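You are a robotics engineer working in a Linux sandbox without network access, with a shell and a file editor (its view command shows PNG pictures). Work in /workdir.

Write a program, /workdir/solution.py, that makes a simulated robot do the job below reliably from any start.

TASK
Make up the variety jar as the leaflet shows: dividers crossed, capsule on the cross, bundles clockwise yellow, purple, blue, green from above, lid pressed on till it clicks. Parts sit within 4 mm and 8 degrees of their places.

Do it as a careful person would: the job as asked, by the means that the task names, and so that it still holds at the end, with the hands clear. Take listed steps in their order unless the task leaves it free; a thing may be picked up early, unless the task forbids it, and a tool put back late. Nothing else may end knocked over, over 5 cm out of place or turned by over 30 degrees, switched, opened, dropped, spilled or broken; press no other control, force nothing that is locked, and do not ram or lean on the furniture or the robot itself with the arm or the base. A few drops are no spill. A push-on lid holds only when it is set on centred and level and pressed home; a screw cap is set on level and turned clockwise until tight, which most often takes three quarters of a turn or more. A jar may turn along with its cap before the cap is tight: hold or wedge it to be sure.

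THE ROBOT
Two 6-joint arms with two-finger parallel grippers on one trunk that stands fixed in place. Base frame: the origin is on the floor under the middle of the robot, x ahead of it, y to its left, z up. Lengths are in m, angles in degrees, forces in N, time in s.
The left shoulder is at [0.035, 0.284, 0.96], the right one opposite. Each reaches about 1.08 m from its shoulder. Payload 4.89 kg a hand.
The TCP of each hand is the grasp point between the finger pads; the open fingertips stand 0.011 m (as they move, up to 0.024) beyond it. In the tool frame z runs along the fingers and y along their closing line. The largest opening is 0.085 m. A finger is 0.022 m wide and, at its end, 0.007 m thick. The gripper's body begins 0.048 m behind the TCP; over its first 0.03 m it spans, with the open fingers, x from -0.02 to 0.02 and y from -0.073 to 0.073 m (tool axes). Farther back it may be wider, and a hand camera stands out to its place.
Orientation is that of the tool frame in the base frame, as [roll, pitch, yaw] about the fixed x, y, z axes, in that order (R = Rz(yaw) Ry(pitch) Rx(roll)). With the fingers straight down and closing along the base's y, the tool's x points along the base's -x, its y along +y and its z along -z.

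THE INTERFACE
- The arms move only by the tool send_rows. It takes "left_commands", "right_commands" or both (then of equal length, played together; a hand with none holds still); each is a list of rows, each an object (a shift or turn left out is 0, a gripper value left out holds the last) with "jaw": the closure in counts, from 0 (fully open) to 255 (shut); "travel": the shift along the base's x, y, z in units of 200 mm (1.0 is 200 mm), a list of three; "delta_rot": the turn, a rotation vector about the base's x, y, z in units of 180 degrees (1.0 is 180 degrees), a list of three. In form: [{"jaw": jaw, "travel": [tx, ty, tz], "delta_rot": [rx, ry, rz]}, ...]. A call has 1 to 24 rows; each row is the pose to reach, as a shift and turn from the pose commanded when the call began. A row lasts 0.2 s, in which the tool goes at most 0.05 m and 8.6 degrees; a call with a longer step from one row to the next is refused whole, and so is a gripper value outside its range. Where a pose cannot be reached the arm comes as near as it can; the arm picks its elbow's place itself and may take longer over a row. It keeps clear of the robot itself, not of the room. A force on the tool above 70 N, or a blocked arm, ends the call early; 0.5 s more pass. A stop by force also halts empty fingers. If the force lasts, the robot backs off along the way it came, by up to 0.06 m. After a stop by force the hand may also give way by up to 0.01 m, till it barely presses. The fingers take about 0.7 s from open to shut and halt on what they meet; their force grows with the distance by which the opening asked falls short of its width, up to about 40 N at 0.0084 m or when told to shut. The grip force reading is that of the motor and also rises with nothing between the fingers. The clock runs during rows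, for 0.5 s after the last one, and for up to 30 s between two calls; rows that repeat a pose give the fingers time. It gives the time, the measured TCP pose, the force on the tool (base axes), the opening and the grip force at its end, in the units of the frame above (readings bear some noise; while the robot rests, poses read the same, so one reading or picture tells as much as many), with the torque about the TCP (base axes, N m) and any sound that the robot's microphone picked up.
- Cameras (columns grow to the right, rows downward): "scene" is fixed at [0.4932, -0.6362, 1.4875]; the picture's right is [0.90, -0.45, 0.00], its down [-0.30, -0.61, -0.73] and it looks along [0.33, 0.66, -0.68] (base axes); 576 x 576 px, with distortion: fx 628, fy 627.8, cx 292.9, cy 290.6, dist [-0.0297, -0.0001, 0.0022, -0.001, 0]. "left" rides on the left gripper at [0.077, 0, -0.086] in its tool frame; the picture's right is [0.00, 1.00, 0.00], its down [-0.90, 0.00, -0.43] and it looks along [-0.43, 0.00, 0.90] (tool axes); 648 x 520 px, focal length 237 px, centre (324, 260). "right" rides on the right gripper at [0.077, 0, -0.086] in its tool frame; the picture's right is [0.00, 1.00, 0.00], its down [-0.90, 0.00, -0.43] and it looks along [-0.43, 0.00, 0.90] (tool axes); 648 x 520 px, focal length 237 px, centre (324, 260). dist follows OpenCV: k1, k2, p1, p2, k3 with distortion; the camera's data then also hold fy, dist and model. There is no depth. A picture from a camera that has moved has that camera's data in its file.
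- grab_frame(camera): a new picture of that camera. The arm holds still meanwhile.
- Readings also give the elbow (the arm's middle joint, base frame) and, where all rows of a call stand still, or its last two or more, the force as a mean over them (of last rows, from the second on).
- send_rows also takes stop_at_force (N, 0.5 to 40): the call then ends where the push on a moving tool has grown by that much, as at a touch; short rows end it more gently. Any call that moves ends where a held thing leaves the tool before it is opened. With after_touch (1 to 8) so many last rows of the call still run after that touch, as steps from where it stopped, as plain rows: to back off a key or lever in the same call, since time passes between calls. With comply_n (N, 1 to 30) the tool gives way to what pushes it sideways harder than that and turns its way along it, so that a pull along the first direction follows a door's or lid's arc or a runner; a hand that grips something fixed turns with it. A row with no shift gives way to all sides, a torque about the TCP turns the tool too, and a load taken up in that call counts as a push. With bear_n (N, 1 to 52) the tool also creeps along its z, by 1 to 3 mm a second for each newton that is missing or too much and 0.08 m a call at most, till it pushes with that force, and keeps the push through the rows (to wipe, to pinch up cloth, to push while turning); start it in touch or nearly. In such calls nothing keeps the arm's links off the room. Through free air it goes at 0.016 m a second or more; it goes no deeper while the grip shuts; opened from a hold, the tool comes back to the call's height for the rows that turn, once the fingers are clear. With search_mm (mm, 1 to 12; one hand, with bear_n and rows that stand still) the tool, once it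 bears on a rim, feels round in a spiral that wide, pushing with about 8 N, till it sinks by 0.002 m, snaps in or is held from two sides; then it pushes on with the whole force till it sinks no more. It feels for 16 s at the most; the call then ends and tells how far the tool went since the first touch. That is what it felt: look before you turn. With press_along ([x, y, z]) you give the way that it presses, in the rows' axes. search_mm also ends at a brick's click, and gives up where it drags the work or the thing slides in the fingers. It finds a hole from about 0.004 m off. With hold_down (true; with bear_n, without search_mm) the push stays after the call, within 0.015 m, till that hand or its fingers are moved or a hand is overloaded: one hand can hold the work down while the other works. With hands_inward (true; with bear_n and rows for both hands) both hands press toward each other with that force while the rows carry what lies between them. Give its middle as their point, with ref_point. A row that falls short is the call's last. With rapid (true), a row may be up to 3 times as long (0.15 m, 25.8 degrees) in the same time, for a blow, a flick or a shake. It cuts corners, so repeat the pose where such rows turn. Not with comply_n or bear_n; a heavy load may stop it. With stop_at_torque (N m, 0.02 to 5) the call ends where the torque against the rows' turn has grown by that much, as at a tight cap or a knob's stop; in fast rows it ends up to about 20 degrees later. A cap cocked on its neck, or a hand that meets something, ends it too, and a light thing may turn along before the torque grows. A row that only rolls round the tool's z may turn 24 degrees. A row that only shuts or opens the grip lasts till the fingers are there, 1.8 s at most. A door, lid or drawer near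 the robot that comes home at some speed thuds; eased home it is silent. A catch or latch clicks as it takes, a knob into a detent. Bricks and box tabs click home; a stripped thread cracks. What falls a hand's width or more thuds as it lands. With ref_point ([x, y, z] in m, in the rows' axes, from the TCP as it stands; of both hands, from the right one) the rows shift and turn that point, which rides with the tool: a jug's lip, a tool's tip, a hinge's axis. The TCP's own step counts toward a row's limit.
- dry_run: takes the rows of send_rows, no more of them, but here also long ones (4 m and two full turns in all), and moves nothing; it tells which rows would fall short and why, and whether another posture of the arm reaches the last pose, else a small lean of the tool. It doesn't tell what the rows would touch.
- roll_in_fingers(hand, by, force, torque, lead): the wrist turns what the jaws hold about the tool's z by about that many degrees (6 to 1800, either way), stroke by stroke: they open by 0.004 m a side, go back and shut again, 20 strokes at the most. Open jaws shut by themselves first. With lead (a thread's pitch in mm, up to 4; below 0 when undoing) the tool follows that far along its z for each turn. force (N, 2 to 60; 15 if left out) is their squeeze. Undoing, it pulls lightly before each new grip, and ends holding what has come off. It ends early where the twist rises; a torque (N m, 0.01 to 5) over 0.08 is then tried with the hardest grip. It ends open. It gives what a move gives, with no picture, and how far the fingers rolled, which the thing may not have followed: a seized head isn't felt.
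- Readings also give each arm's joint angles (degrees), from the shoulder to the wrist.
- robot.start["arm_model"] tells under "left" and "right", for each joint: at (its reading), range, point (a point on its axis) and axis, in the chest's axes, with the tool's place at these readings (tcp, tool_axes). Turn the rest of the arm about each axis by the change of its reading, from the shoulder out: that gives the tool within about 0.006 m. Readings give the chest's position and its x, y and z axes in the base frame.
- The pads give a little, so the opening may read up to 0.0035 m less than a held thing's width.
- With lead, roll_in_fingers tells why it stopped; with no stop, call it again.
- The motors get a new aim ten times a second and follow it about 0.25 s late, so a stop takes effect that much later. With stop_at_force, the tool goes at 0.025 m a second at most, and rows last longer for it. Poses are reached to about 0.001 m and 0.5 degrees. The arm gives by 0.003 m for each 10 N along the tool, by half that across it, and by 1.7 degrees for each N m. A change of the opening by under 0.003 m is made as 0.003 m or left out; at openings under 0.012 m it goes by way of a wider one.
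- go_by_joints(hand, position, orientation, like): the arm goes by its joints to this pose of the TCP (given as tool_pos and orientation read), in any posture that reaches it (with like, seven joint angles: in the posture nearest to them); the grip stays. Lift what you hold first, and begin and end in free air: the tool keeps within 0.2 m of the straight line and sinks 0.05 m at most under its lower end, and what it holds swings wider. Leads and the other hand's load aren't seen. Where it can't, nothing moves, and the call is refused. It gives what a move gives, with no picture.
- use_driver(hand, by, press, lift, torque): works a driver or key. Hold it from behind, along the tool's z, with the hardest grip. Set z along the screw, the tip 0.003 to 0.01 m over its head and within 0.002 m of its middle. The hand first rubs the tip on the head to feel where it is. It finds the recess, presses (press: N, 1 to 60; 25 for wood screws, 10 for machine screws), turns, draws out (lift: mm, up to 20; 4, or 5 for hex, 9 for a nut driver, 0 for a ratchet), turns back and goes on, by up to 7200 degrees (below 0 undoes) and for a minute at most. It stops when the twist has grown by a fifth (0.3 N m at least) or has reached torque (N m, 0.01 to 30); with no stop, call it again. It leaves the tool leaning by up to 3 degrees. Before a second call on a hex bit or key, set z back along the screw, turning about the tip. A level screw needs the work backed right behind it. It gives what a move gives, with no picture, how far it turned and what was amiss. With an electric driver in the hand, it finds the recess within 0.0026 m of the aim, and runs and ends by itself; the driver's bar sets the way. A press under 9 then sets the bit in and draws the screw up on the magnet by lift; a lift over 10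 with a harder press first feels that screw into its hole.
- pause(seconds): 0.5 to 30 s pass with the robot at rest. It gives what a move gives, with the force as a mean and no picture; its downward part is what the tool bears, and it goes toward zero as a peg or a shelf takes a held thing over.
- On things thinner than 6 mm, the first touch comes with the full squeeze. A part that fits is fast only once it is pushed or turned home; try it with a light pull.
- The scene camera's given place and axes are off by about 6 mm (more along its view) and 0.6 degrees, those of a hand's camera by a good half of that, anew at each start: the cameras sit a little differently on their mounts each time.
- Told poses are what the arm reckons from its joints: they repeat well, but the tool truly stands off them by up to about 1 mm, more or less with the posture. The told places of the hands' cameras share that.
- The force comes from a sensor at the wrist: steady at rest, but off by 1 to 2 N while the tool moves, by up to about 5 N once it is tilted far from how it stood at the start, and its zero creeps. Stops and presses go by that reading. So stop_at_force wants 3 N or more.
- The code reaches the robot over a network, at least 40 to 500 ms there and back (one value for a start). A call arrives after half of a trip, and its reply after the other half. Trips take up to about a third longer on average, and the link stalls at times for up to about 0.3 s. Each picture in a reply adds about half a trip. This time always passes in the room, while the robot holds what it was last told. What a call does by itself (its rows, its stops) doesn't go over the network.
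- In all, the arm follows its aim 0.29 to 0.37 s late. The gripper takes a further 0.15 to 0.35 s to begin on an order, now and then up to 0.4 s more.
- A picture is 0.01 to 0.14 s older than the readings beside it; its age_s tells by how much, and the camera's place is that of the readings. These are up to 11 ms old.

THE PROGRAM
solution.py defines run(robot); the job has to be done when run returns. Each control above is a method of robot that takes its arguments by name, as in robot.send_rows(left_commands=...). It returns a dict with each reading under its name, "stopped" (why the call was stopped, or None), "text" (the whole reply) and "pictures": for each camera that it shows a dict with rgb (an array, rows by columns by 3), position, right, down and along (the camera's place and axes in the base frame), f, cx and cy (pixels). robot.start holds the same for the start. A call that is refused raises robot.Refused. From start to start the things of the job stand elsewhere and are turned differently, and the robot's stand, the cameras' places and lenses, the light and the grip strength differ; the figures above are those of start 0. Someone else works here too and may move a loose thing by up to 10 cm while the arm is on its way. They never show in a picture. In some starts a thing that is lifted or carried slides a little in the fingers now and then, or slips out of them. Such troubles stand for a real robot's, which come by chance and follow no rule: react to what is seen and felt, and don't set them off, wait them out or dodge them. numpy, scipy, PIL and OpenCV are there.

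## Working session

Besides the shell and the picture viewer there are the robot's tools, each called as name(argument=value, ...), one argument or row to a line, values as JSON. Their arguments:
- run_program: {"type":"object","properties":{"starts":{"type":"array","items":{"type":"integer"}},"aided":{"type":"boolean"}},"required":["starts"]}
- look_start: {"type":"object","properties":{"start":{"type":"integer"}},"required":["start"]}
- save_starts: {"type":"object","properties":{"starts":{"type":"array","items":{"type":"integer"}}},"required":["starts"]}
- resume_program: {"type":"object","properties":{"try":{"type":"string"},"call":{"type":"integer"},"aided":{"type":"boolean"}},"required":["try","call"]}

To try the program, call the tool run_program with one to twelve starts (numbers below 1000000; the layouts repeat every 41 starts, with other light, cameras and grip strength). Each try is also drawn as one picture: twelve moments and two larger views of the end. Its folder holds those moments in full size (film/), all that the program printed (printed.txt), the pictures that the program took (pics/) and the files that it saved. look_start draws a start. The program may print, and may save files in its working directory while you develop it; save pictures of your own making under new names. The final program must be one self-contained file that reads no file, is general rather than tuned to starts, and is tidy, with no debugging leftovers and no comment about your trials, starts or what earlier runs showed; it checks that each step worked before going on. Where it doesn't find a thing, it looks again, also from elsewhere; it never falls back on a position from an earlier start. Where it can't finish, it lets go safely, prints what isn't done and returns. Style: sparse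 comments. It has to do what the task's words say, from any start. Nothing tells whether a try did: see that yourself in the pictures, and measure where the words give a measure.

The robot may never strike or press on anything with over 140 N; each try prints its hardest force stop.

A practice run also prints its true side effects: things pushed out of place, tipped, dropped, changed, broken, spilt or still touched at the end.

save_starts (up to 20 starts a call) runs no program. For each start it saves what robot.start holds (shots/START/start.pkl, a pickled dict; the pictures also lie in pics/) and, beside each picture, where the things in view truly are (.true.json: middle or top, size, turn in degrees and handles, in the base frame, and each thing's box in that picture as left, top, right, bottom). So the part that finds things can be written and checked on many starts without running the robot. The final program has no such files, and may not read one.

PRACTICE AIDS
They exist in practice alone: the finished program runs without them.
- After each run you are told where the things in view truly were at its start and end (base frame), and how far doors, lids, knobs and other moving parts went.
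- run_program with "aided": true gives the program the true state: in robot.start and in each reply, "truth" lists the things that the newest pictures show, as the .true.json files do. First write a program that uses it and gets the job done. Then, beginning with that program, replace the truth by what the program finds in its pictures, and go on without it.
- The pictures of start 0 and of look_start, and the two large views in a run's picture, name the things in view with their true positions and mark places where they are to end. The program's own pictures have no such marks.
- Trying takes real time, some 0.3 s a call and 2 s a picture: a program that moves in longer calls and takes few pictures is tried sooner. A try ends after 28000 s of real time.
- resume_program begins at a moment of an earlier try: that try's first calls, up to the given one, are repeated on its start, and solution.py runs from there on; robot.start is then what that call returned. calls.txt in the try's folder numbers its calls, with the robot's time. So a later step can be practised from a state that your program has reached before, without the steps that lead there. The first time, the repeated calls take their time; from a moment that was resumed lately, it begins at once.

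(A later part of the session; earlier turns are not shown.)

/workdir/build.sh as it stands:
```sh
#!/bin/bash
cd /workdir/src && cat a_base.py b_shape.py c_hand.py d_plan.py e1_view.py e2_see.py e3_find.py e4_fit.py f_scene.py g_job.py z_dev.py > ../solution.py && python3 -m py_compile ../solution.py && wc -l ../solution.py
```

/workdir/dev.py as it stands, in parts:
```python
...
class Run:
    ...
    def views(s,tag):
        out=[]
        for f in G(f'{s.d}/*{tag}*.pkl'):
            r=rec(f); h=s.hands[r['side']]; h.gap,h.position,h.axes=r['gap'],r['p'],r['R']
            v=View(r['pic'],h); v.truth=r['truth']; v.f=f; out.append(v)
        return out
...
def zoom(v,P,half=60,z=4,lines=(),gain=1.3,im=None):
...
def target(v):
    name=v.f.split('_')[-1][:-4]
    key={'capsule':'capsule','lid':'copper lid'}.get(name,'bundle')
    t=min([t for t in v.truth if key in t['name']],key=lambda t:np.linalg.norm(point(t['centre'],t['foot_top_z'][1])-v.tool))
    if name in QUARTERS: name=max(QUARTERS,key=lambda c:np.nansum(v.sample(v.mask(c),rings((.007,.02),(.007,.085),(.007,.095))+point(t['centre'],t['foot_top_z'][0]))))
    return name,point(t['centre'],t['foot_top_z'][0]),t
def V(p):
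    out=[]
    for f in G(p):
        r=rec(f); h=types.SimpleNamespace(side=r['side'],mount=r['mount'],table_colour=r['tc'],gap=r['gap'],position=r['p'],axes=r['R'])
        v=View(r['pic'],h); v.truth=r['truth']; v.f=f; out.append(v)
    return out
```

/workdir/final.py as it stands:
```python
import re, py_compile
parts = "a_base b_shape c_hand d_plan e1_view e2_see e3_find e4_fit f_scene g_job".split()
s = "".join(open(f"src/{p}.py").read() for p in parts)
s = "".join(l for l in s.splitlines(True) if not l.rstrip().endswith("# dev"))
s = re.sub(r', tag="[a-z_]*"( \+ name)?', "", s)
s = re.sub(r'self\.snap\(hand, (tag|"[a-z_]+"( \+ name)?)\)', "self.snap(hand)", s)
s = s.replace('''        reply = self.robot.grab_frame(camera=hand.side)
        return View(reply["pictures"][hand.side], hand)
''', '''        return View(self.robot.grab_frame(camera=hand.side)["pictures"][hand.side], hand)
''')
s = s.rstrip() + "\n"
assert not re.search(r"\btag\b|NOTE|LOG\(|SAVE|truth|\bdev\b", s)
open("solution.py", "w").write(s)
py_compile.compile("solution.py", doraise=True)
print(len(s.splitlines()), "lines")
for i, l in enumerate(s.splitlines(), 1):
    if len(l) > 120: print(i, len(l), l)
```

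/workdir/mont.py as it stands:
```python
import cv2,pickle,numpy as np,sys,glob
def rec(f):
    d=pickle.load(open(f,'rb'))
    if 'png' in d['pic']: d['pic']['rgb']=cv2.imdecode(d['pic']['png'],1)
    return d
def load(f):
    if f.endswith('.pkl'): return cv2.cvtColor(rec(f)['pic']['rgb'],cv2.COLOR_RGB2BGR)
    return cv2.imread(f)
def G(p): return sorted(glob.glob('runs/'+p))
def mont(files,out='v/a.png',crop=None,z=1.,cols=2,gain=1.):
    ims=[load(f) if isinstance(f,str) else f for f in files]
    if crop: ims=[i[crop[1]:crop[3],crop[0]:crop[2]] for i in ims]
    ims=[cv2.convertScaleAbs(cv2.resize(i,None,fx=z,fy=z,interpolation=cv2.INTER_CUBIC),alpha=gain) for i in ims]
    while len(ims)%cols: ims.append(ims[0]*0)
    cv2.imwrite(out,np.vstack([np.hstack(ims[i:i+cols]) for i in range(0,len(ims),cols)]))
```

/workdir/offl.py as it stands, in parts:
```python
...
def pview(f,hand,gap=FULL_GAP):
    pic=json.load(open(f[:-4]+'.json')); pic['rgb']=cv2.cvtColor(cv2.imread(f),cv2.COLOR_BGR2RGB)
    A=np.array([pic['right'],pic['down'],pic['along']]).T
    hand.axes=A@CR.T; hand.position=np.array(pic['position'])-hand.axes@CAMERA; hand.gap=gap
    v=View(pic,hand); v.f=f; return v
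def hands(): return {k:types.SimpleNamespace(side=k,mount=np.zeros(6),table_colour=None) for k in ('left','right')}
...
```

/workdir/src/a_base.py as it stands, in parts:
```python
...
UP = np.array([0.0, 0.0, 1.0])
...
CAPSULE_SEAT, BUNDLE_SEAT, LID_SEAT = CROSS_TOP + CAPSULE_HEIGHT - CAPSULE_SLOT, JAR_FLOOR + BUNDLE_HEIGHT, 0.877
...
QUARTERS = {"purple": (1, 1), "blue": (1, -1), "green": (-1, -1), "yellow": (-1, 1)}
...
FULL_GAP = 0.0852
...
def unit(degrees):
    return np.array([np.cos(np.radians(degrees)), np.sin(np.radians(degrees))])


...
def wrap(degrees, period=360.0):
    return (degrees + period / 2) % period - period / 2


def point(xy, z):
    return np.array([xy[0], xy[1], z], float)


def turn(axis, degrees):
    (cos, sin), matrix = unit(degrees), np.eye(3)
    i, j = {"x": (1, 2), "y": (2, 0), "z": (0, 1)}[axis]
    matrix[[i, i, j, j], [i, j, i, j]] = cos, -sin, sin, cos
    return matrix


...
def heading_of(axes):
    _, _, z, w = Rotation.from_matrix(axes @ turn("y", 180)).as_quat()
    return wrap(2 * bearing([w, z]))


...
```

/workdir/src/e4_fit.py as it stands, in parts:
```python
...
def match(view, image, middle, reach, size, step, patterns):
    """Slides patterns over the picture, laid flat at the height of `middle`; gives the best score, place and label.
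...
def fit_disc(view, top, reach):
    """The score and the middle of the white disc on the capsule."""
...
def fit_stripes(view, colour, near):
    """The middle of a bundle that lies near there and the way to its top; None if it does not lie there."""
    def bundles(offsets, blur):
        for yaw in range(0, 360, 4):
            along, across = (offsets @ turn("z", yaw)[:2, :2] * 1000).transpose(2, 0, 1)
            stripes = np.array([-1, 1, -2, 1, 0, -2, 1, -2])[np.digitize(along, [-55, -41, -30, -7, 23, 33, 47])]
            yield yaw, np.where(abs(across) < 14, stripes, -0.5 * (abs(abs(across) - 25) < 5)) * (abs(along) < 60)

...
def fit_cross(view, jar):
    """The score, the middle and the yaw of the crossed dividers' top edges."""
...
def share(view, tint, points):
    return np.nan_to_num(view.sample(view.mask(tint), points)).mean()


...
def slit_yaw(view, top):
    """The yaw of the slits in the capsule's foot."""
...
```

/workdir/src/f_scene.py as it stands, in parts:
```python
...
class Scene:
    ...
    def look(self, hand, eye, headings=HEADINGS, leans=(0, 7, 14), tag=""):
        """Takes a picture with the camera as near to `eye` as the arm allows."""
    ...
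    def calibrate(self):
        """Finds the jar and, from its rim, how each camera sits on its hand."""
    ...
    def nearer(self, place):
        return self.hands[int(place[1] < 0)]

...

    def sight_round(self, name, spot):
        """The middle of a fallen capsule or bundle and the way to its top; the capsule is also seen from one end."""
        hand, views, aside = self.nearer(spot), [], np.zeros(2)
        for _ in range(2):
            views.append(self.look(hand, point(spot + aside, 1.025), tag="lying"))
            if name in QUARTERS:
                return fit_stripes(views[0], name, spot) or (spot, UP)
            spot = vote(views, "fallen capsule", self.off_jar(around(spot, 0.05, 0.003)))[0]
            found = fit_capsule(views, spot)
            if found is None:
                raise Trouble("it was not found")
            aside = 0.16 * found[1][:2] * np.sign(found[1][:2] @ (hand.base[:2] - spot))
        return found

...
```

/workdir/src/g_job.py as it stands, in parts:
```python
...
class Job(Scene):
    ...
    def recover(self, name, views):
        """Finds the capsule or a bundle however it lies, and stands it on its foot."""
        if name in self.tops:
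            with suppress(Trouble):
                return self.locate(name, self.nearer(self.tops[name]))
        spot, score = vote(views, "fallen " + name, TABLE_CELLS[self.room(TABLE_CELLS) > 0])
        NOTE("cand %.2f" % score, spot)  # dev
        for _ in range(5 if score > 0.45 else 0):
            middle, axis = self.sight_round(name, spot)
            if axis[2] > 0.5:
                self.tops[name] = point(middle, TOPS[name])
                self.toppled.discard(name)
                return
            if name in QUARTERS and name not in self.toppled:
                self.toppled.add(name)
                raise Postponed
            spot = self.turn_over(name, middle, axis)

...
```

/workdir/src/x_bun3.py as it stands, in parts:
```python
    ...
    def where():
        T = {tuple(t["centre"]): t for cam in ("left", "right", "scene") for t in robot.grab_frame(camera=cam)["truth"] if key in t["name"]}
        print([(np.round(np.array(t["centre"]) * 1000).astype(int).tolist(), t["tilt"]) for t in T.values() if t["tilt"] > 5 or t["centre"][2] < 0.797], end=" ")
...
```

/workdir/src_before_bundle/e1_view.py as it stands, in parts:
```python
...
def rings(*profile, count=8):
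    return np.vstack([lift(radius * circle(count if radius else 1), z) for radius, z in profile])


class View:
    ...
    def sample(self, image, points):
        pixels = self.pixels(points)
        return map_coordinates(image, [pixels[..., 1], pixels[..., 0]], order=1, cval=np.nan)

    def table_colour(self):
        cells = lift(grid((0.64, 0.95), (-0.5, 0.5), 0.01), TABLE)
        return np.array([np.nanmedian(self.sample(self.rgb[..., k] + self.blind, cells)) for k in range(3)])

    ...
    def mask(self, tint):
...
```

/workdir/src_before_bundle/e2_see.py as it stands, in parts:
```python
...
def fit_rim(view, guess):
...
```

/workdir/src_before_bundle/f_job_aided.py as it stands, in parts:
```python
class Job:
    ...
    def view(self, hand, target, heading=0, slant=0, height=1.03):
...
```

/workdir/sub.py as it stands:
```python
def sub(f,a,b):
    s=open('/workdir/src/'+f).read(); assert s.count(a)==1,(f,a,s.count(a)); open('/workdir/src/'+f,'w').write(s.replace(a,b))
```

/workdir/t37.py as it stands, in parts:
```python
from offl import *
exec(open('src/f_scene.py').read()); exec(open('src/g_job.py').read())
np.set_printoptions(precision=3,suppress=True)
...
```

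run_program(
  starts=[6,9,10,13,14,145,146,147],
  aided=true,
)

```text
start 6: the program ran to its end; ended at 354 s after 110 calls; force stops 0; side effects: none; picture: runs/093_start6/film.png
truly, at the start (base frame, m): slotted divider middle [0.68, 0.395, 0.798], turned -77.0 degrees; slotted divider middle [0.738, 0.409, 0.798], turned -77.0 degrees; drying capsule middle [0.856, 0.176, 0.752], turned -79.0 degrees; small bundle middle [0.8, -0.221, 0.799], turned -140.0 degrees; small bundle middle [0.778, -0.096, 0.799], turned -128.0 degrees; small bundle middle [0.726, -0.17, 0.799], turned -116.0 degrees; small bundle middle [0.851, -0.147, 0.799], turned -104.0 degrees; knobbed copper lid middle [0.707, 0.574, 0.757], turned 168.0 degrees; bundle tray middle [0.789, -0.159, 0.748], turned -125.0 degrees; divider stand middle [0.709, 0.402, 0.755], turned -77.0 degrees; variety jar middle [0.775, 0.13, 0.817], turned -90.0 degrees
truly, at the end (base frame, m): slotted divider middle [0.68, 0.395, 0.798], turned -77.0 degrees; drying capsule middle [0.856, 0.176, 0.752], turned -79.0 degrees; small bundle middle [0.8, -0.221, 0.799], turned -140.0 degrees; small bundle middle [0.778, -0.096, 0.799], turned -128.0 degrees; small bundle middle [0.726, -0.17, 0.799], turned -116.0 degrees; small bundle middle [0.674, 0.001, 0.795], turned -3.0 degrees; variety jar middle [0.775, 0.13, 0.817], turned -90.0 degrees; bundle tray middle [0.789, -0.159, 0.748], turned -125.0 degrees; leaflet middle [1.089, 0.152, 0.873], turned -77.0 degrees; divider stand middle [0.709, 0.402, 0.755], turned -77.0 degrees
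purple DROP 0.60; [([893, 49, 759], 90)] stripes 0.71 1.00; cand 0.89 [0.848 0.024]; stripes 0.71 0.97; cand 0.90 [0.848 0.02 ]; stripes 0.70 1.00; 893 49 [0.9 0.5 0. ] left h-152 [ 0.2  0.1 -1. ] h0 [-0.3  0.  -1. ] [0.674 0.   ]; stripes 0.69 0.92; 676 0 [-1.  0.  0.] right h0 [ 0.7  0.  -0.7] h-60 [-0.4  0.6 -0.7] [0.674 0.   ]; STANDS [0.674 0.001 0.854] [([674, 1, 795], 0)]

start 9: the program ran to its end; ended at 267 s after 97 calls; force stops 0; side effects: none; picture: runs/093_start9/film.png
truly, at the start (base frame, m): slotted divider middle [0.905, 0.154, 0.798], turned -79.0 degrees; slotted divider middle [0.964, 0.165, 0.798], turned -79.0 degrees; drying capsule middle [0.819, 0.252, 0.752], turned 138.0 degrees; small bundle middle [0.95, -0.41, 0.799], turned -97.0 degrees; small bundle middle [0.849, -0.334, 0.799], turned -85.0 degrees; small bundle middle [0.861, -0.423, 0.799], turned -73.0 degrees; small bundle middle [0.938, -0.321, 0.799], turned -61.0 degrees; knobbed copper lid middle [0.967, 0.442, 0.757], turned -169.0 degrees; divider stand middle [0.934, 0.159, 0.755], turned -79.0 degrees; variety jar middle [0.875, -0.02, 0.817], turned -90.0 degrees; bundle tray middle [0.899, -0.372, 0.748], turned -82.0 degrees
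truly, at the end (base frame, m): slotted divider middle [0.905, 0.154, 0.798], turned -79.0 degrees; slotted divider middle [0.964, 0.165, 0.798], turned -79.0 degrees; drying capsule middle [0.819, 0.252, 0.752], turned 138.0 degrees; small bundle middle [0.95, -0.411, 0.799], turned -97.0 degrees; small bundle middle [0.849, -0.334, 0.799], turned -85.0 degrees; small bundle middle [0.861, -0.423, 0.799], turned -73.0 degrees; small bundle middle [0.827, -0.172, 0.795], turned 43.0 degrees; knobbed copper lid middle [0.967, 0.442, 0.757], turned -169.0 degrees; variety jar middle [0.875, -0.02, 0.817], turned -90.0 degrees; bundle tray middle [0.9, -0.372, 0.748], turned -82.0 degrees; leaflet middle [1.13, 0.009, 0.873], turned -90.0 degrees; divider stand middle [0.934, 0.159, 0.755], turned -79.0 degrees
purple DROP 0.68; [([980, -187, 759], 90)] stripes 0.71 0.92; cand 0.87 [ 0.948 -0.144]; stripes 0.71 0.90; cand 0.84 [ 0.992 -0.22 ]; stripes 0.66 0.84; 976 -185 [ 0.5 -0.9  0. ] right h90 [ 0.   0.7 -0.7] h-60 [-0.4  0.6 -0.7] [ 0.814 -0.18 ]; STANDS [ 0.826 -0.171  0.854] [([827, -172, 795], 0)]

start 10: the program ran to its end; ended at 275 s after 96 calls; force stops 0; side effects: gj capsule on the floor; picture: runs/093_start10/film.png
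truly, at the start (base frame, m): slotted divider middle [0.839, 0.229, 0.798], turned -88.0 degrees; slotted divider middle [0.899, 0.231, 0.798], turned -88.0 degrees; drying capsule middle [0.669, 0.161, 0.752], turned -50.0 degrees; small bundle middle [0.804, -0.206, 0.799], turned -84.0 degrees; small bundle middle [0.687, -0.155, 0.799], turned -72.0 degrees; small bundle middle [0.72, -0.239, 0.799], turned -60.0 degrees; small bundle middle [0.771, -0.123, 0.799], turned -48.0 degrees; knobbed copper lid middle [0.695, 0.426, 0.757], turned -132.0 degrees; variety jar middle [0.775, 0.08, 0.817], turned -90.0 degrees; divider stand middle [0.869, 0.23, 0.755], turned -88.0 degrees; bundle tray middle [0.746, -0.181, 0.748], turned -69.0 degrees
truly, at the end (base frame, m): slotted divider middle [0.839, 0.229, 0.798], turned -88.0 degrees; slotted divider middle [0.899, 0.231, 0.798], turned -88.0 degrees; drying capsule middle [0.233, 0.543, 0.009], turned 37.0 degrees; small bundle middle [0.804, -0.206, 0.799], turned -84.0 degrees; small bundle middle [0.687, -0.155, 0.799], turned -72.0 degrees; small bundle middle [0.72, -0.239, 0.799], turned -60.0 degrees; small bundle middle [0.771, -0.123, 0.799], turned -48.0 degrees; knobbed copper lid middle [0.695, 0.426, 0.757], turned -132.0 degrees; variety jar middle [0.775, 0.08, 0.817], turned -90.0 degrees; bundle tray middle [0.746, -0.181, 0.748], turned -69.0 degrees
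capsule DROP 0.48; [([233, 543, 9], 90)] cand 0.22 [0.656 0.464]; it was not found; cand 0.30 [0.644 0.428]; it was not found; cand 0.36 [0.644 0.424]; it was not found; cand 0.23 [0.652 0.46 ]; it was not found; [([233, 543, 9], 90)]

start 13: the program ran to its end; ended at 223 s after 86 calls; force stops 0; side effects: none; picture: runs/093_start13/film.png
truly, at the start (base frame, m): slotted divider middle [0.652, 0.091, 0.798], turned -83.0 degrees; slotted divider middle [0.711, 0.098, 0.798], turned -83.0 degrees; drying capsule middle [0.904, -0.182, 0.752], turned -94.0 degrees; small bundle middle [0.83, -0.452, 0.799], turned -99.0 degrees; small bundle middle [0.732, -0.372, 0.799], turned -87.0 degrees; small bundle middle [0.741, -0.461, 0.799], turned -75.0 degrees; small bundle middle [0.821, -0.363, 0.799], turned -63.0 degrees; knobbed copper lid middle [0.944, 0.347, 0.757], turned -96.0 degrees; divider stand middle [0.681, 0.094, 0.755], turned -83.0 degrees; variety jar middle [0.775, -0.07, 0.817], turned -90.0 degrees; bundle tray middle [0.781, -0.412, 0.748], turned -84.0 degrees
truly, at the end (base frame, m): slotted divider middle [0.652, 0.091, 0.798], turned -83.0 degrees; slotted divider middle [0.711, 0.098, 0.798], turned -83.0 degrees; drying capsule middle [0.904, -0.182, 0.752], turned -94.0 degrees; small bundle middle [0.819, -0.471, 0.77], turned 177.0 degrees; small bundle middle [0.732, -0.372, 0.799], turned -87.0 degrees; small bundle middle [0.741, -0.461, 0.799], turned -75.0 degrees; small bundle middle [0.821, -0.363, 0.799], turned -63.0 degrees; knobbed copper lid middle [0.944, 0.347, 0.757], turned -96.0 degrees; bundle tray middle [0.781, -0.412, 0.748], turned -84.0 degrees; leaflet middle [1.104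, -0.105, 0.873], turned -103.0 degrees
yellow DROP 0.26; [([819, -471, 770], 81)] stripes 0.62 0.87; cand 0.85 [ 0.824 -0.464]; stripes 0.59 0.79; cand 0.66 [ 0.824 -0.512]; STANDS [ 0.82  -0.477  0.854] [([819, -471, 770], 81)]

start 14: the program ran to its end; ended at 512 s after 160 calls; force stops 0; side effects: none; picture: runs/093_start14/film.png
truly, at the start (base frame, m): slotted divider middle [0.825, 0.218, 0.798], turned -114.0 degrees; slotted divider middle [0.88, 0.194, 0.798], turned -114.0 degrees; drying capsule middle [0.735, 0.057, 0.752], turned 149.0 degrees; small bundle middle [0.796, -0.379, 0.799], turned -119.0 degrees; small bundle middle [0.731, -0.27, 0.799], turned -107.0 degrees; small bundle middle [0.709, -0.357, 0.799], turned -95.0 degrees; small bundle middle [0.818, -0.292, 0.799], turned -83.0 degrees; knobbed copper lid middle [0.804, 0.395, 0.757], turned -125.0 degrees; bundle tray middle [0.764, -0.325, 0.748], turned -104.0 degrees; divider stand middle [0.852, 0.206, 0.755], turned -114.0 degrees; variety jar middle [0.825, -0.02, 0.817], turned -90.0 degrees
truly, at the end (base frame, m): slotted divider middle [0.831, 0.218, 0.798], turned -114.0 degrees; slotted divider middle [0.877, 0.196, 0.798], turned -114.0 degrees; drying capsule middle [0.752, 0.17, 0.752], turned -148.0 degrees; small bundle middle [0.796, -0.379, 0.799], turned -119.0 degrees; small bundle middle [0.731, -0.27, 0.799], turned -107.0 degrees; small bundle middle [0.709, -0.357, 0.799], turned -95.0 degrees; small bundle middle [0.818, -0.292, 0.799], turned -83.0 degrees; knobbed copper lid middle [0.804, 0.395, 0.757], turned -125.0 degrees; divider stand middle [0.853, 0.206, 0.755], turned -114.0 degrees; variety jar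 middle [0.825, -0.02, 0.817], turned -90.0 degrees; leaflet middle [1.149, 0.033, 0.873], turned -82.0 degrees
capsule DROP 0.26; [([756, 169, 752], 180)] cand 0.93 [0.756 0.168]; fitc 0.13 1.00; fitc 0.15 1.00; 756 169 [-0. -0. -1.] left h5 [ 0.7  0.1 -0.7] h30 [-0.6 -0.4 -0.7] [0.755 0.17 ]; something is in the way; cand 0.95 [0.752 0.168]; fitc 0.14 1.00; fitc 0.14 1.00; 755 170 [-0. -0. -1.] left h1 [ 0.7  0.  -0.7] h30 [-0.6 -0.4 -0.7] [0.755 0.17 ]; something is in the way; cand 0.98 [0.752 0.168]; fitc 0.16 1.00; fitc 0.15 1.00; 754 169 [-0. -0. -1.] left h1 [ 0.7  0.  -0.7] h30 [-0.6 -0.4 -0.7] [0.755 0.17 ]; something is in the way; cand 1.00 [0.752 0.172]; fitc 0.18 1.00; fitc 0.18 1.00; 754 170 [-0. -0. -1.] left h6 [ 0.7  0.1 -0.7] h30 [-0.6 -0.4 -0.7] [0.755 0.17 ]; something is in the way; [([752, 170, 752], 180)]

start 145: the program ran to its end; ended at 304 s after 107 calls; force stops 0; side effects: none; picture: runs/093_start145/film.png
truly, at the start (base frame, m): slotted divider middle [0.785, 0.274, 0.798], turned -105.0 degrees; slotted divider middle [0.843, 0.259, 0.798], turned -105.0 degrees; drying capsule middle [0.972, 0.146, 0.752], turned 91.0 degrees; small bundle middle [0.906, -0.418, 0.799], turned -89.0 degrees; small bundle middle [0.795, -0.356, 0.799], turned -77.0 degrees; small bundle middle [0.82, -0.443, 0.799], turned -65.0 degrees; small bundle middle [0.881, -0.331, 0.799], turned -53.0 degrees; knobbed copper lid middle [0.87, 0.465, 0.757], turned 159.0 degrees; bundle tray middle [0.85, -0.387, 0.748], turned -74.0 degrees
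truly, at the end (base frame, m): slotted divider middle [0.785, 0.274, 0.798], turned -105.0 degrees; slotted divider middle [0.843, 0.259, 0.798], turned -105.0 degrees; drying capsule middle [0.972, 0.146, 0.752], turned 91.0 degrees; small bundle middle [0.91, -0.418, 0.799], turned -89.0 degrees; small bundle middle [0.799, -0.356, 0.799], turned -77.0 degrees; small bundle middle [0.823, -0.442, 0.799], turned -65.0 degrees; small bundle middle [0.785, -0.2, 0.795], turned 175.0 degrees; knobbed copper lid middle [0.87, 0.465, 0.757], turned 159.0 degrees; variety jar middle [0.825, -0.02, 0.817], turned -90.0 degrees; bundle tray middle [0.855, -0.387, 0.748], turned -74.0 degrees; leaflet middle [1.121, 0.103, 0.873], turned -89.0 degrees
purple DROP 0.45; [([869, -324, 770], 97)] stripes 0.82 1.00; cand 1.00 [ 0.876 -0.34 ]; stripes 0.83 0.98; cand 1.00 [ 0.872 -0.316]; stripes 0.83 1.00; 869 -323 [ 0. -1.  0.] right h92 [-0.  0. -1.] h0 [ 0.  0. -1.] [ 0.784 -0.2  ]; stripes 0.78 0.95; 780 -200 [-1.  0.  0.] right h0 [ 0.7  0.  -0.7] h-60 [-0.4  0.6 -0.7] [ 0.784 -0.2  ]; STANDS [ 0.784 -0.2    0.854] [([785, -200, 795], 0)]

start 146: the program ran to its end; ended at 303 s after 107 calls; force stops 0; side effects: none; picture: runs/093_start146/film.png
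truly, at the start (base frame, m): slotted divider middle [0.784, 0.393, 0.798], turned -99.0 degrees; slotted divider middle [0.843, 0.384, 0.798], turned -99.0 degrees; drying capsule middle [0.788, -0.005, 0.752], turned -43.0 degrees; small bundle middle [0.907, -0.326, 0.799], turned -115.0 degrees; small bundle middle [0.834, -0.222, 0.799], turned -103.0 degrees; small bundle middle [0.818, -0.31, 0.799], turned -91.0 degrees; small bundle middle [0.923, -0.237, 0.799], turned -79.0 degrees; knobbed copper lid middle [0.663, 0.377, 0.757], turned 14.0 degrees; variety jar middle [0.775, 0.08, 0.817], turned -90.0 degrees; bundle tray middle [0.87, -0.274, 0.748], turned -100.0 degrees
truly, at the end (base frame, m): slotted divider middle [0.784, 0.393, 0.798], turned -99.0 degrees; slotted divider middle [0.843, 0.384, 0.798], turned -99.0 degrees; drying capsule middle [0.788, -0.005, 0.752], turned -43.0 degrees; small bundle middle [0.907, -0.326, 0.799], turned -115.0 degrees; small bundle middle [0.834, -0.222, 0.799], turned -103.0 degrees; small bundle middle [0.818, -0.31, 0.799], turned -91.0 degrees; small bundle middle [0.744, -0.099, 0.795], turned -26.0 degrees; knobbed copper lid middle [0.663, 0.377, 0.757], turned 14.0 degrees; variety jar middle [0.775, 0.08, 0.817], turned -90.0 degrees; bundle tray middle [0.87, -0.274, 0.748], turned -100.0 degrees; leaflet middle [1.053, 0.077, 0.873], turned -86.0 degrees
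purple DROP 0.44; [([887, -19, 759], 90)] stripes 0.70 0.92; cand 0.85 [0.892 0.02 ]; stripes 0.66 0.77; cand 0.91 [ 0.876 -0.072]; stripes 0.72 0.87; 885 -21 [0.2 1.  0. ] right h-100 [-0. -0. -1.] h0 [ 0.  0. -1.] [ 0.745 -0.1  ]; stripes 0.71 0.87; 743 -100 [-1.  0.  0.] right h0 [ 0.7  0.  -0.7] h-60 [-0.4  0.6 -0.7] [ 0.745 -0.1  ]; STANDS [ 0.744 -0.099  0.854] [([744, -99, 795], 0)]

start 147: the program ran to its end; ended at 334 s after 109 calls; force stops 0; side effects: none; picture: runs/093_start147/film.png
truly, at the start (base frame, m): slotted divider middle [0.712, 0.238, 0.798], turned -103.0 degrees; slotted divider middle [0.771, 0.225, 0.798], turned -103.0 degrees; drying capsule middle [0.722, -0.149, 0.752], turned -57.0 degrees; small bundle middle [0.923, -0.402, 0.799], turned -73.0 degrees; small bundle middle [0.798, -0.375, 0.799], turned -61.0 degrees; small bundle middle [0.847, -0.451, 0.799], turned -49.0 degrees; small bundle middle [0.874, -0.326, 0.799], turned -37.0 degrees; knobbed copper lid middle [0.929, 0.481, 0.757], turned 44.0 degrees; divider stand middle [0.742, 0.231, 0.755], turned -103.0 degrees; variety jar middle [0.775, -0.02, 0.817], turned -90.0 degrees
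truly, at the end (base frame, m): slotted divider middle [0.712, 0.238, 0.798], turned -103.0 degrees; slotted divider middle [0.771, 0.225, 0.798], turned -103.0 degrees; drying capsule middle [0.722, -0.149, 0.752], turned -57.0 degrees; small bundle middle [0.816, -0.179, 0.795], turned -116.0 degrees; small bundle middle [0.798, -0.375, 0.799], turned -61.0 degrees; small bundle middle [0.847, -0.451, 0.799], turned -49.0 degrees; small bundle middle [0.874, -0.326, 0.799], turned -37.0 degrees; knobbed copper lid middle [0.929, 0.481, 0.757], turned 44.0 degrees; variety jar middle [0.775, -0.02, 0.817], turned -90.0 degrees; leaflet middle [1.094, -0.019, 0.873], turned -85.0 degrees; bundle tray middle [0.861, -0.389, 0.748], turned -58.0 degrees
yellow DROP 0.46; [([949, -209, 759], 90)] stripes 0.78 0.95; cand 1.00 [ 0.944 -0.208]; stripes 0.79 1.00; cand 1.00 [ 0.94  -0.208]; stripes 0.79 0.98; 949 -209 [ 0.8 -0.5  0. ] right h148 [-0.  0. -1.] h0 [ 0.  0. -1.] [ 0.816 -0.18 ]; stripes 0.80 0.99; 817 -181 [-1.  0.  0.] right h0 [ 0.7  0.  -0.7] h-60 [-0.4  0.6 -0.7] [ 0.816 -0.18 ]; STANDS [ 0.817 -0.179  0.854] [([816, -179, 795], 0)]
```

```bash
cd /workdir && cat > t8.py <<'E'
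from dev import *
def NOTE(*a): pass
def fs(view, colour, near, ws, wo, side):
    def bundles(offsets, blur):
        for yaw in range(0, 360, 4):
            along, across = (offsets @ turn("z", yaw)[:2, :2] * 1000).transpose(2, 0, 1)
            stripes = np.array([-ws, 1.5, -ws, 1, 0, -ws, 1.5, -ws])[np.digitize(along, [-55, -41, -30, -7, 23, 33, 47])]
            yield yaw, np.where(abs(across) < 14, stripes, -wo * (abs(abs(across) - 25) < 5)) * (abs(along) < 60)
    score, middle, yaw = match(view, view.mask(colour), point(near, side), 0.08, 0.068, 0.0015, bundles)
    least = min(share(view, colour, point(middle + along * unit(yaw), side) + rings((0.002, 0), (0.005, 0)))
                for along in (-0.048, -0.018, 0.04))
    return score, least, middle, yaw
D=[]
for f in G('09[0123]_start*/*lying*.pkl')+G('09[023]_start*/*top_[ypbg]*.pkl'):
    v=V(f[5:])[0]
    ts=[t for t in v.truth if 'small' in t['name'] and t['tilt']>45 and np.linalg.norm(t['centre'][:2]-v.eye[:2])<0.16]
    if len(ts)!=1: continue
    t=ts[0]; c=np.array(t['centre'])
    col=max(QUARTERS,key=lambda q:np.nansum(v.sample(v.mask(q),c+rings((.01,.01),(.02,0)))))
    D.append((v,col,c,t))
D=[d for k,d in enumerate(D) if ('090' not in d[0].f and '092_start6' not in d[0].f) or k%4==0]
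print(len(D)); ref=None
for ws,wo,side in ((2,.5,.774),(1,1,.774),(1,1,.778),(.7,1,.778)):
    R=[fs(v,col,c[:2]+[.01,-.01],ws,wo,side) for v,col,c,t in D]
    ref=ref or R
    print(ws,wo,side,np.sort([r[0] for r in R])[:5],np.sort([r[1] for r in R])[:5],'err',np.sort([1000*np.linalg.norm(r[2]-d[2][:2]) for r,d in zip(R,D)])[-4:],[d[0].f[5:-4] for r,q,d in zip(R,ref,D) if abs(wrap(r[3]-q[3]))>20])
mont([zoom(v,c,70,2) for v,col,c,t in D if '093_start13' in v.f],cols=5)
E
python3 t8.py
```

```text
65
2 0.5 0.774 [0.56 0.56 0.59 0.6  0.61] [0.   0.   0.76 0.79 0.79] err [ 5.39  6.8  16.03 16.03] []
1 1 0.774 [0.65 0.65 0.67 0.68 0.7 ] [0.77 0.78 0.79 0.79 0.8 ] err [5.02 5.39 5.39 6.8 ] ['093_start13/030_right_lying', '093_start13/031_right_top_yellow']
1 1 0.778 [0.63 0.63 0.65 0.66 0.69] [0.69 0.77 0.79 0.8  0.81] err [6.52 6.52 6.8  7.07] ['093_start13/030_right_lying', '093_start13/031_right_top_yellow']
0.7 1 0.778 [0.65 0.65 0.67 0.69 0.71] [0.69 0.77 0.79 0.8  0.81] err [6.52 6.52 6.8  7.07] ['093_start13/030_right_lying', '093_start13/031_right_top_yellow']
```

View /workdir/v/a.png

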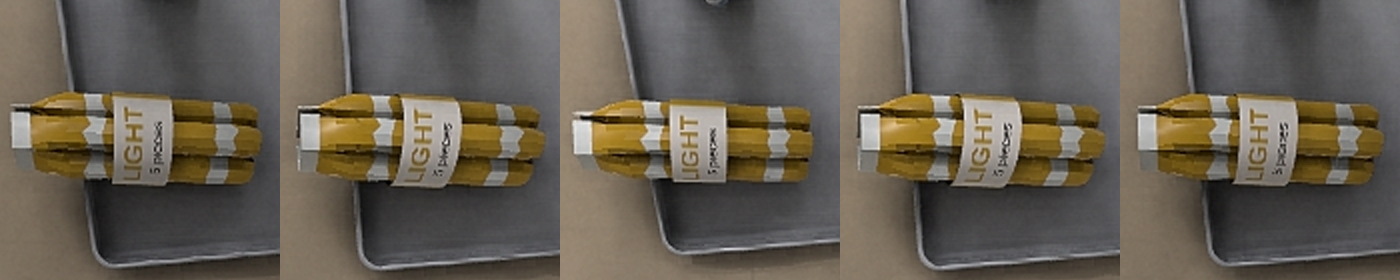

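```bash
cd /workdir && python3 - <<'E'
from sub import sub
sub('e4_fit.py','np.array([-1, 1, -2, 1, 0, -2, 1, -2])[np.digitize(along, [-55, -41, -30, -7, 23, 33, 47])]','np.array([-2, 3, -2, 2, 0, -2, 3, -2])[np.digitize(along, [-55, -41, -30, -7, 23, 33, 47])]')
sub('e4_fit.py','-0.5 * (abs(abs(across) - 25) < 5)','-2.0 * (abs(abs(across) - 25) < 5)')
E
cat > t8.py <<'E'
from dev import *
N=[]
def NOTE(*a): N.append(a)
n=hit=0; worst=[]
for f in G('08[0-7]_start*/*top_[ypbg]*.pkl')+G('09[0-3]_start*/*top_[ypbg]*.pkl')+G('07*_start*/*top_[ypbg]*.pkl'):
    v=V(f[5:])[0]; name=f.split('_')[-1][:-4]
    if not v.truth or any('small' in t['name'] and t['tilt']>20 for t in v.truth): continue
    try: _,foot,t=target(v)
    except Exception: continue
    N.clear(); n+=1
    r=fit_stripes(v,name,foot[:2]); hit+=r is not None
    if N: print(f,N)
print(n,hit)
E
python3 t8.py
```

```text
198 0
```

```bash
cd /workdir && python3 - <<'E'
from sub import sub
sub('f_scene.py','''    def sight_round(self, name, spot):
        """The middle of a fallen capsule or bundle and the way to its top; the capsule is also seen from one end."""
''','''    def sight_toppled(self, colour, spot):
        """The middle of a fallen bundle and the way to its top."""
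        return fit_stripes(self.look(self.nearer(spot), point(spot, 1.025), tag="lying"), colour, spot) or (spot, UP)

    def sight_capsule(self, spot):
        """The middle of a fallen capsule and the way to its top, seen from above and from one end."""
''')
sub('f_scene.py','''            if name in QUARTERS:
                return fit_stripes(views[0], name, spot) or (spot, UP)
''','')
sub('g_job.py','self.sight_round(name, spot)','self.sight_toppled(name, spot) if name in QUARTERS else self.sight_capsule(spot)')
E
python3 final.py
cat > t8.py <<'E'
from offl import *
def NOTE(*a): pass
H=hands(); h=H['left']; d='runs/089_start210/pics/%s_left.png'
h.table_colour=np.mean([pview(d%n,h).table_colour() for n in ('003','006')],0)
h.mount,jar=calibrate([pview(d%n,h) for n in ('030','032','035','037','040')],np.array([.775,.03])); print(h.mount*1000,jar*1000)
for n in ('124','405','409'):
    v=pview(d%n,h); j=fit_rim(v,jar); s,m,y=fit_cross(v,j); print(n,j*1000,'cross %.2f'%s,m*1000,y, fit_disc(v,point(m,CAPSULE_SEAT),.003)[1]*1000)
top=np.array([.724,.158,.764])
for n,g in (('127',FULL_GAP),('129',FULL_GAP),('133',.032),('135',.032),('138',.018)):
    v=pview(d%n,h,g); s,m=fit_disc(v,top,.01); print(n,'%.2f'%s,m*1000,'slit %.1f'%wrap(slit_yaw(v,point(m,.764)),90),'tool',v.tool*1000,heading_of(v.tool_axes),v.tool_axes[:,2], (point(m,.764)-v.tool)@v.tool_axes*1000)
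ims=[]
for n in ('144','236','327'):
    v=pview(d%n,h,.018); rest=np.array([.7775,.028,.875])
    S={sl:fit_disc(v,rest+(.016-sl)*UP,.003) for sl in np.arange(-.004,.0111,.001)}; sl=max(S,key=lambda k:S[k][0])
    T=point(S[sl][1],.891-sl); print(n,sl,S[sl][0],T*1000,'slit %.1f'%wrap(slit_yaw(v,T),90),v.tool*1000,heading_of(v.tool_axes),(T-v.tool)@v.tool_axes*1000)
    ims.append(zoom(v,T-.02*UP,40,6))
mont(ims,cols=3)
E
python3 t8.py
```

```text
1601 lines
[-1.77  3.05  1.26 -1.4   0.12  8.27] [774.69  29.45]
124 [774.57  28.96] cross 0.59 [775.77  28.66] 0.0 [776.27  25.66]
405 [776.33  28.09] cross 0.55 [776.93  26.59] -2.0 [776.83  26.49]
409 [776.64  28.12] cross 0.54 [777.24  26.62] -2.0 [777.14  26.52]
127 0.26 [724.1 157.8] slit 37.1 tool [735.78 134.95 938.74] 0.036155181850062945 [ 0.   -0.01 -1.  ] [ 12.42  24.08 174.52]
129 0.26 [723.8 157.6] slit 36.8 tool [735.64 132.14 938.71] 0.022089112653873144 [ 0.   -0.01 -1.  ] [ 12.31  26.48 174.53]
133 0.32 [723.9 157.2] slit 40.4 tool [724.19 156.79 836.35] 0.010844558420956218 [ 0. -0. -1.] [ 0.62  0.77 72.35]
135 0.34 [723.9 157.4] slit 39.8 tool [724.12 157.07 800.28] 0.004156582994824021 [ 0.   -0.01 -1.  ] [ 0.4   0.51 36.27]
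138 0.32 [723.9 157. ] slit 38.0 tool [724.08 157.1  776.84] 0.020113976317986726 [ 0. -0. -1.] [ 0.24 -0.04 12.84]
144 0.005000000000000001 0.28868067 [778.4  27.1 886. ] slit -2.4 [775.95  29.24 903.52] -41.76972855955586 [-3.27  0.04 17.52]
236 0.005000000000000001 0.29297316 [777.9  26.7 886. ] slit -9.9 [775.46  28.61 902.93] -38.75915778169585 [-3.11  0.04 16.93]
327 0.005000000000000001 0.29814723 [778.8  27.3 886. ] slit 2.7 [775.87  28.72 903.26] -28.72582429648031 [-3.28  0.18 17.25]
```

View /workdir/v/a.png

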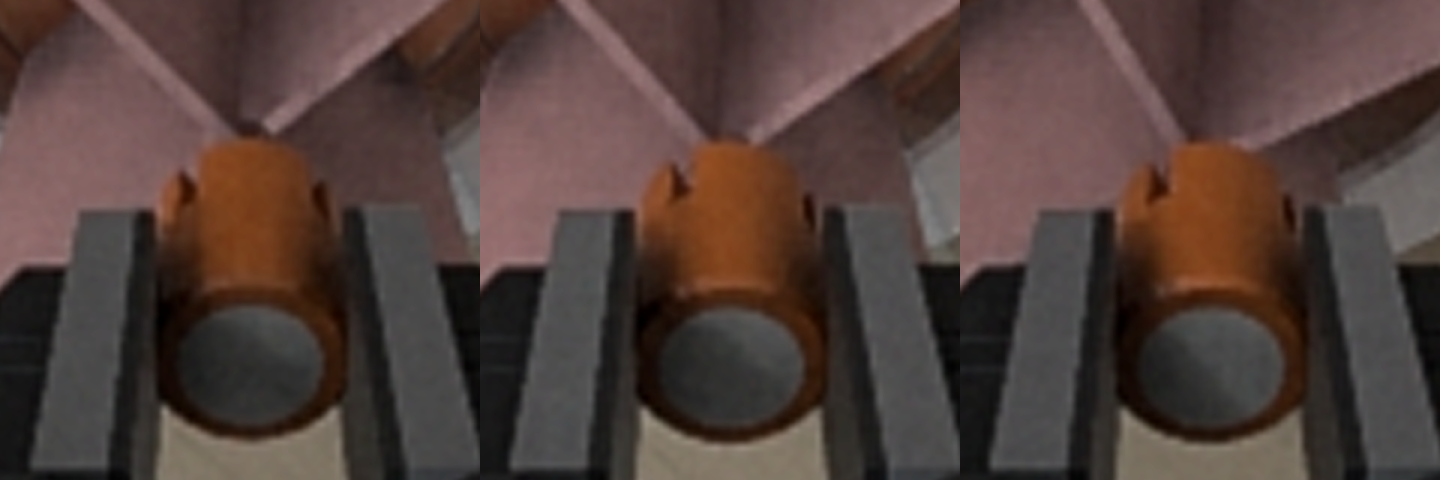

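```bash
cd /workdir && python3 final.py && cp solution.py solution_v094.py && cp -r src src_v094 && grep -n "def turn_over" -A62 solution.py | cut -d- -f2- | tail -36
```

```text
1601 lines
        _, hand, gap, self.origin, end = best
        self.use(hand)
        position, axes = self.origin
        hand.travel(position + 0.015 * UP, axes, gap=gap)
        hand.lower(position[2], 3)
        if not hand.grip(2 * radius):
            hand.open(gap)
            raise Trouble("the fingers missed it")
        hand.travel(*end, level=1.02)
        hand.lower(end[0][2] - 0.019, 3)
        hand.open(2 * radius + 0.02)
        self.withdraw(hand)
        return spot

    def recover(self, name, views):
        """Finds the capsule or a bundle however it lies, and stands it on its foot."""
        if name in self.tops:
            with suppress(Trouble):
                return self.locate(name, self.nearer(self.tops[name]))
        spot, score = vote(views, "fallen " + name, TABLE_CELLS[self.room(TABLE_CELLS) > 0])
        for _ in range(5 if score > 0.45 else 0):
            middle, axis = self.sight_toppled(name, spot) if name in QUARTERS else self.sight_capsule(spot)
            if axis[2] > 0.5:
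                self.tops[name] = point(middle, TOPS[name])
                self.toppled.discard(name)
                return
            if name in QUARTERS and name not in self.toppled:
                self.toppled.add(name)
                raise Postponed
            spot = self.turn_over(name, middle, axis)

    def capsule(self):
        def settings(grasp):
            for heading in (-45, 0, 45):
                yield heading, [grasp.pose(point(self.jar, z), heading) for z in (0.866, 0.925)], [jar_wall(self.jar)]
```

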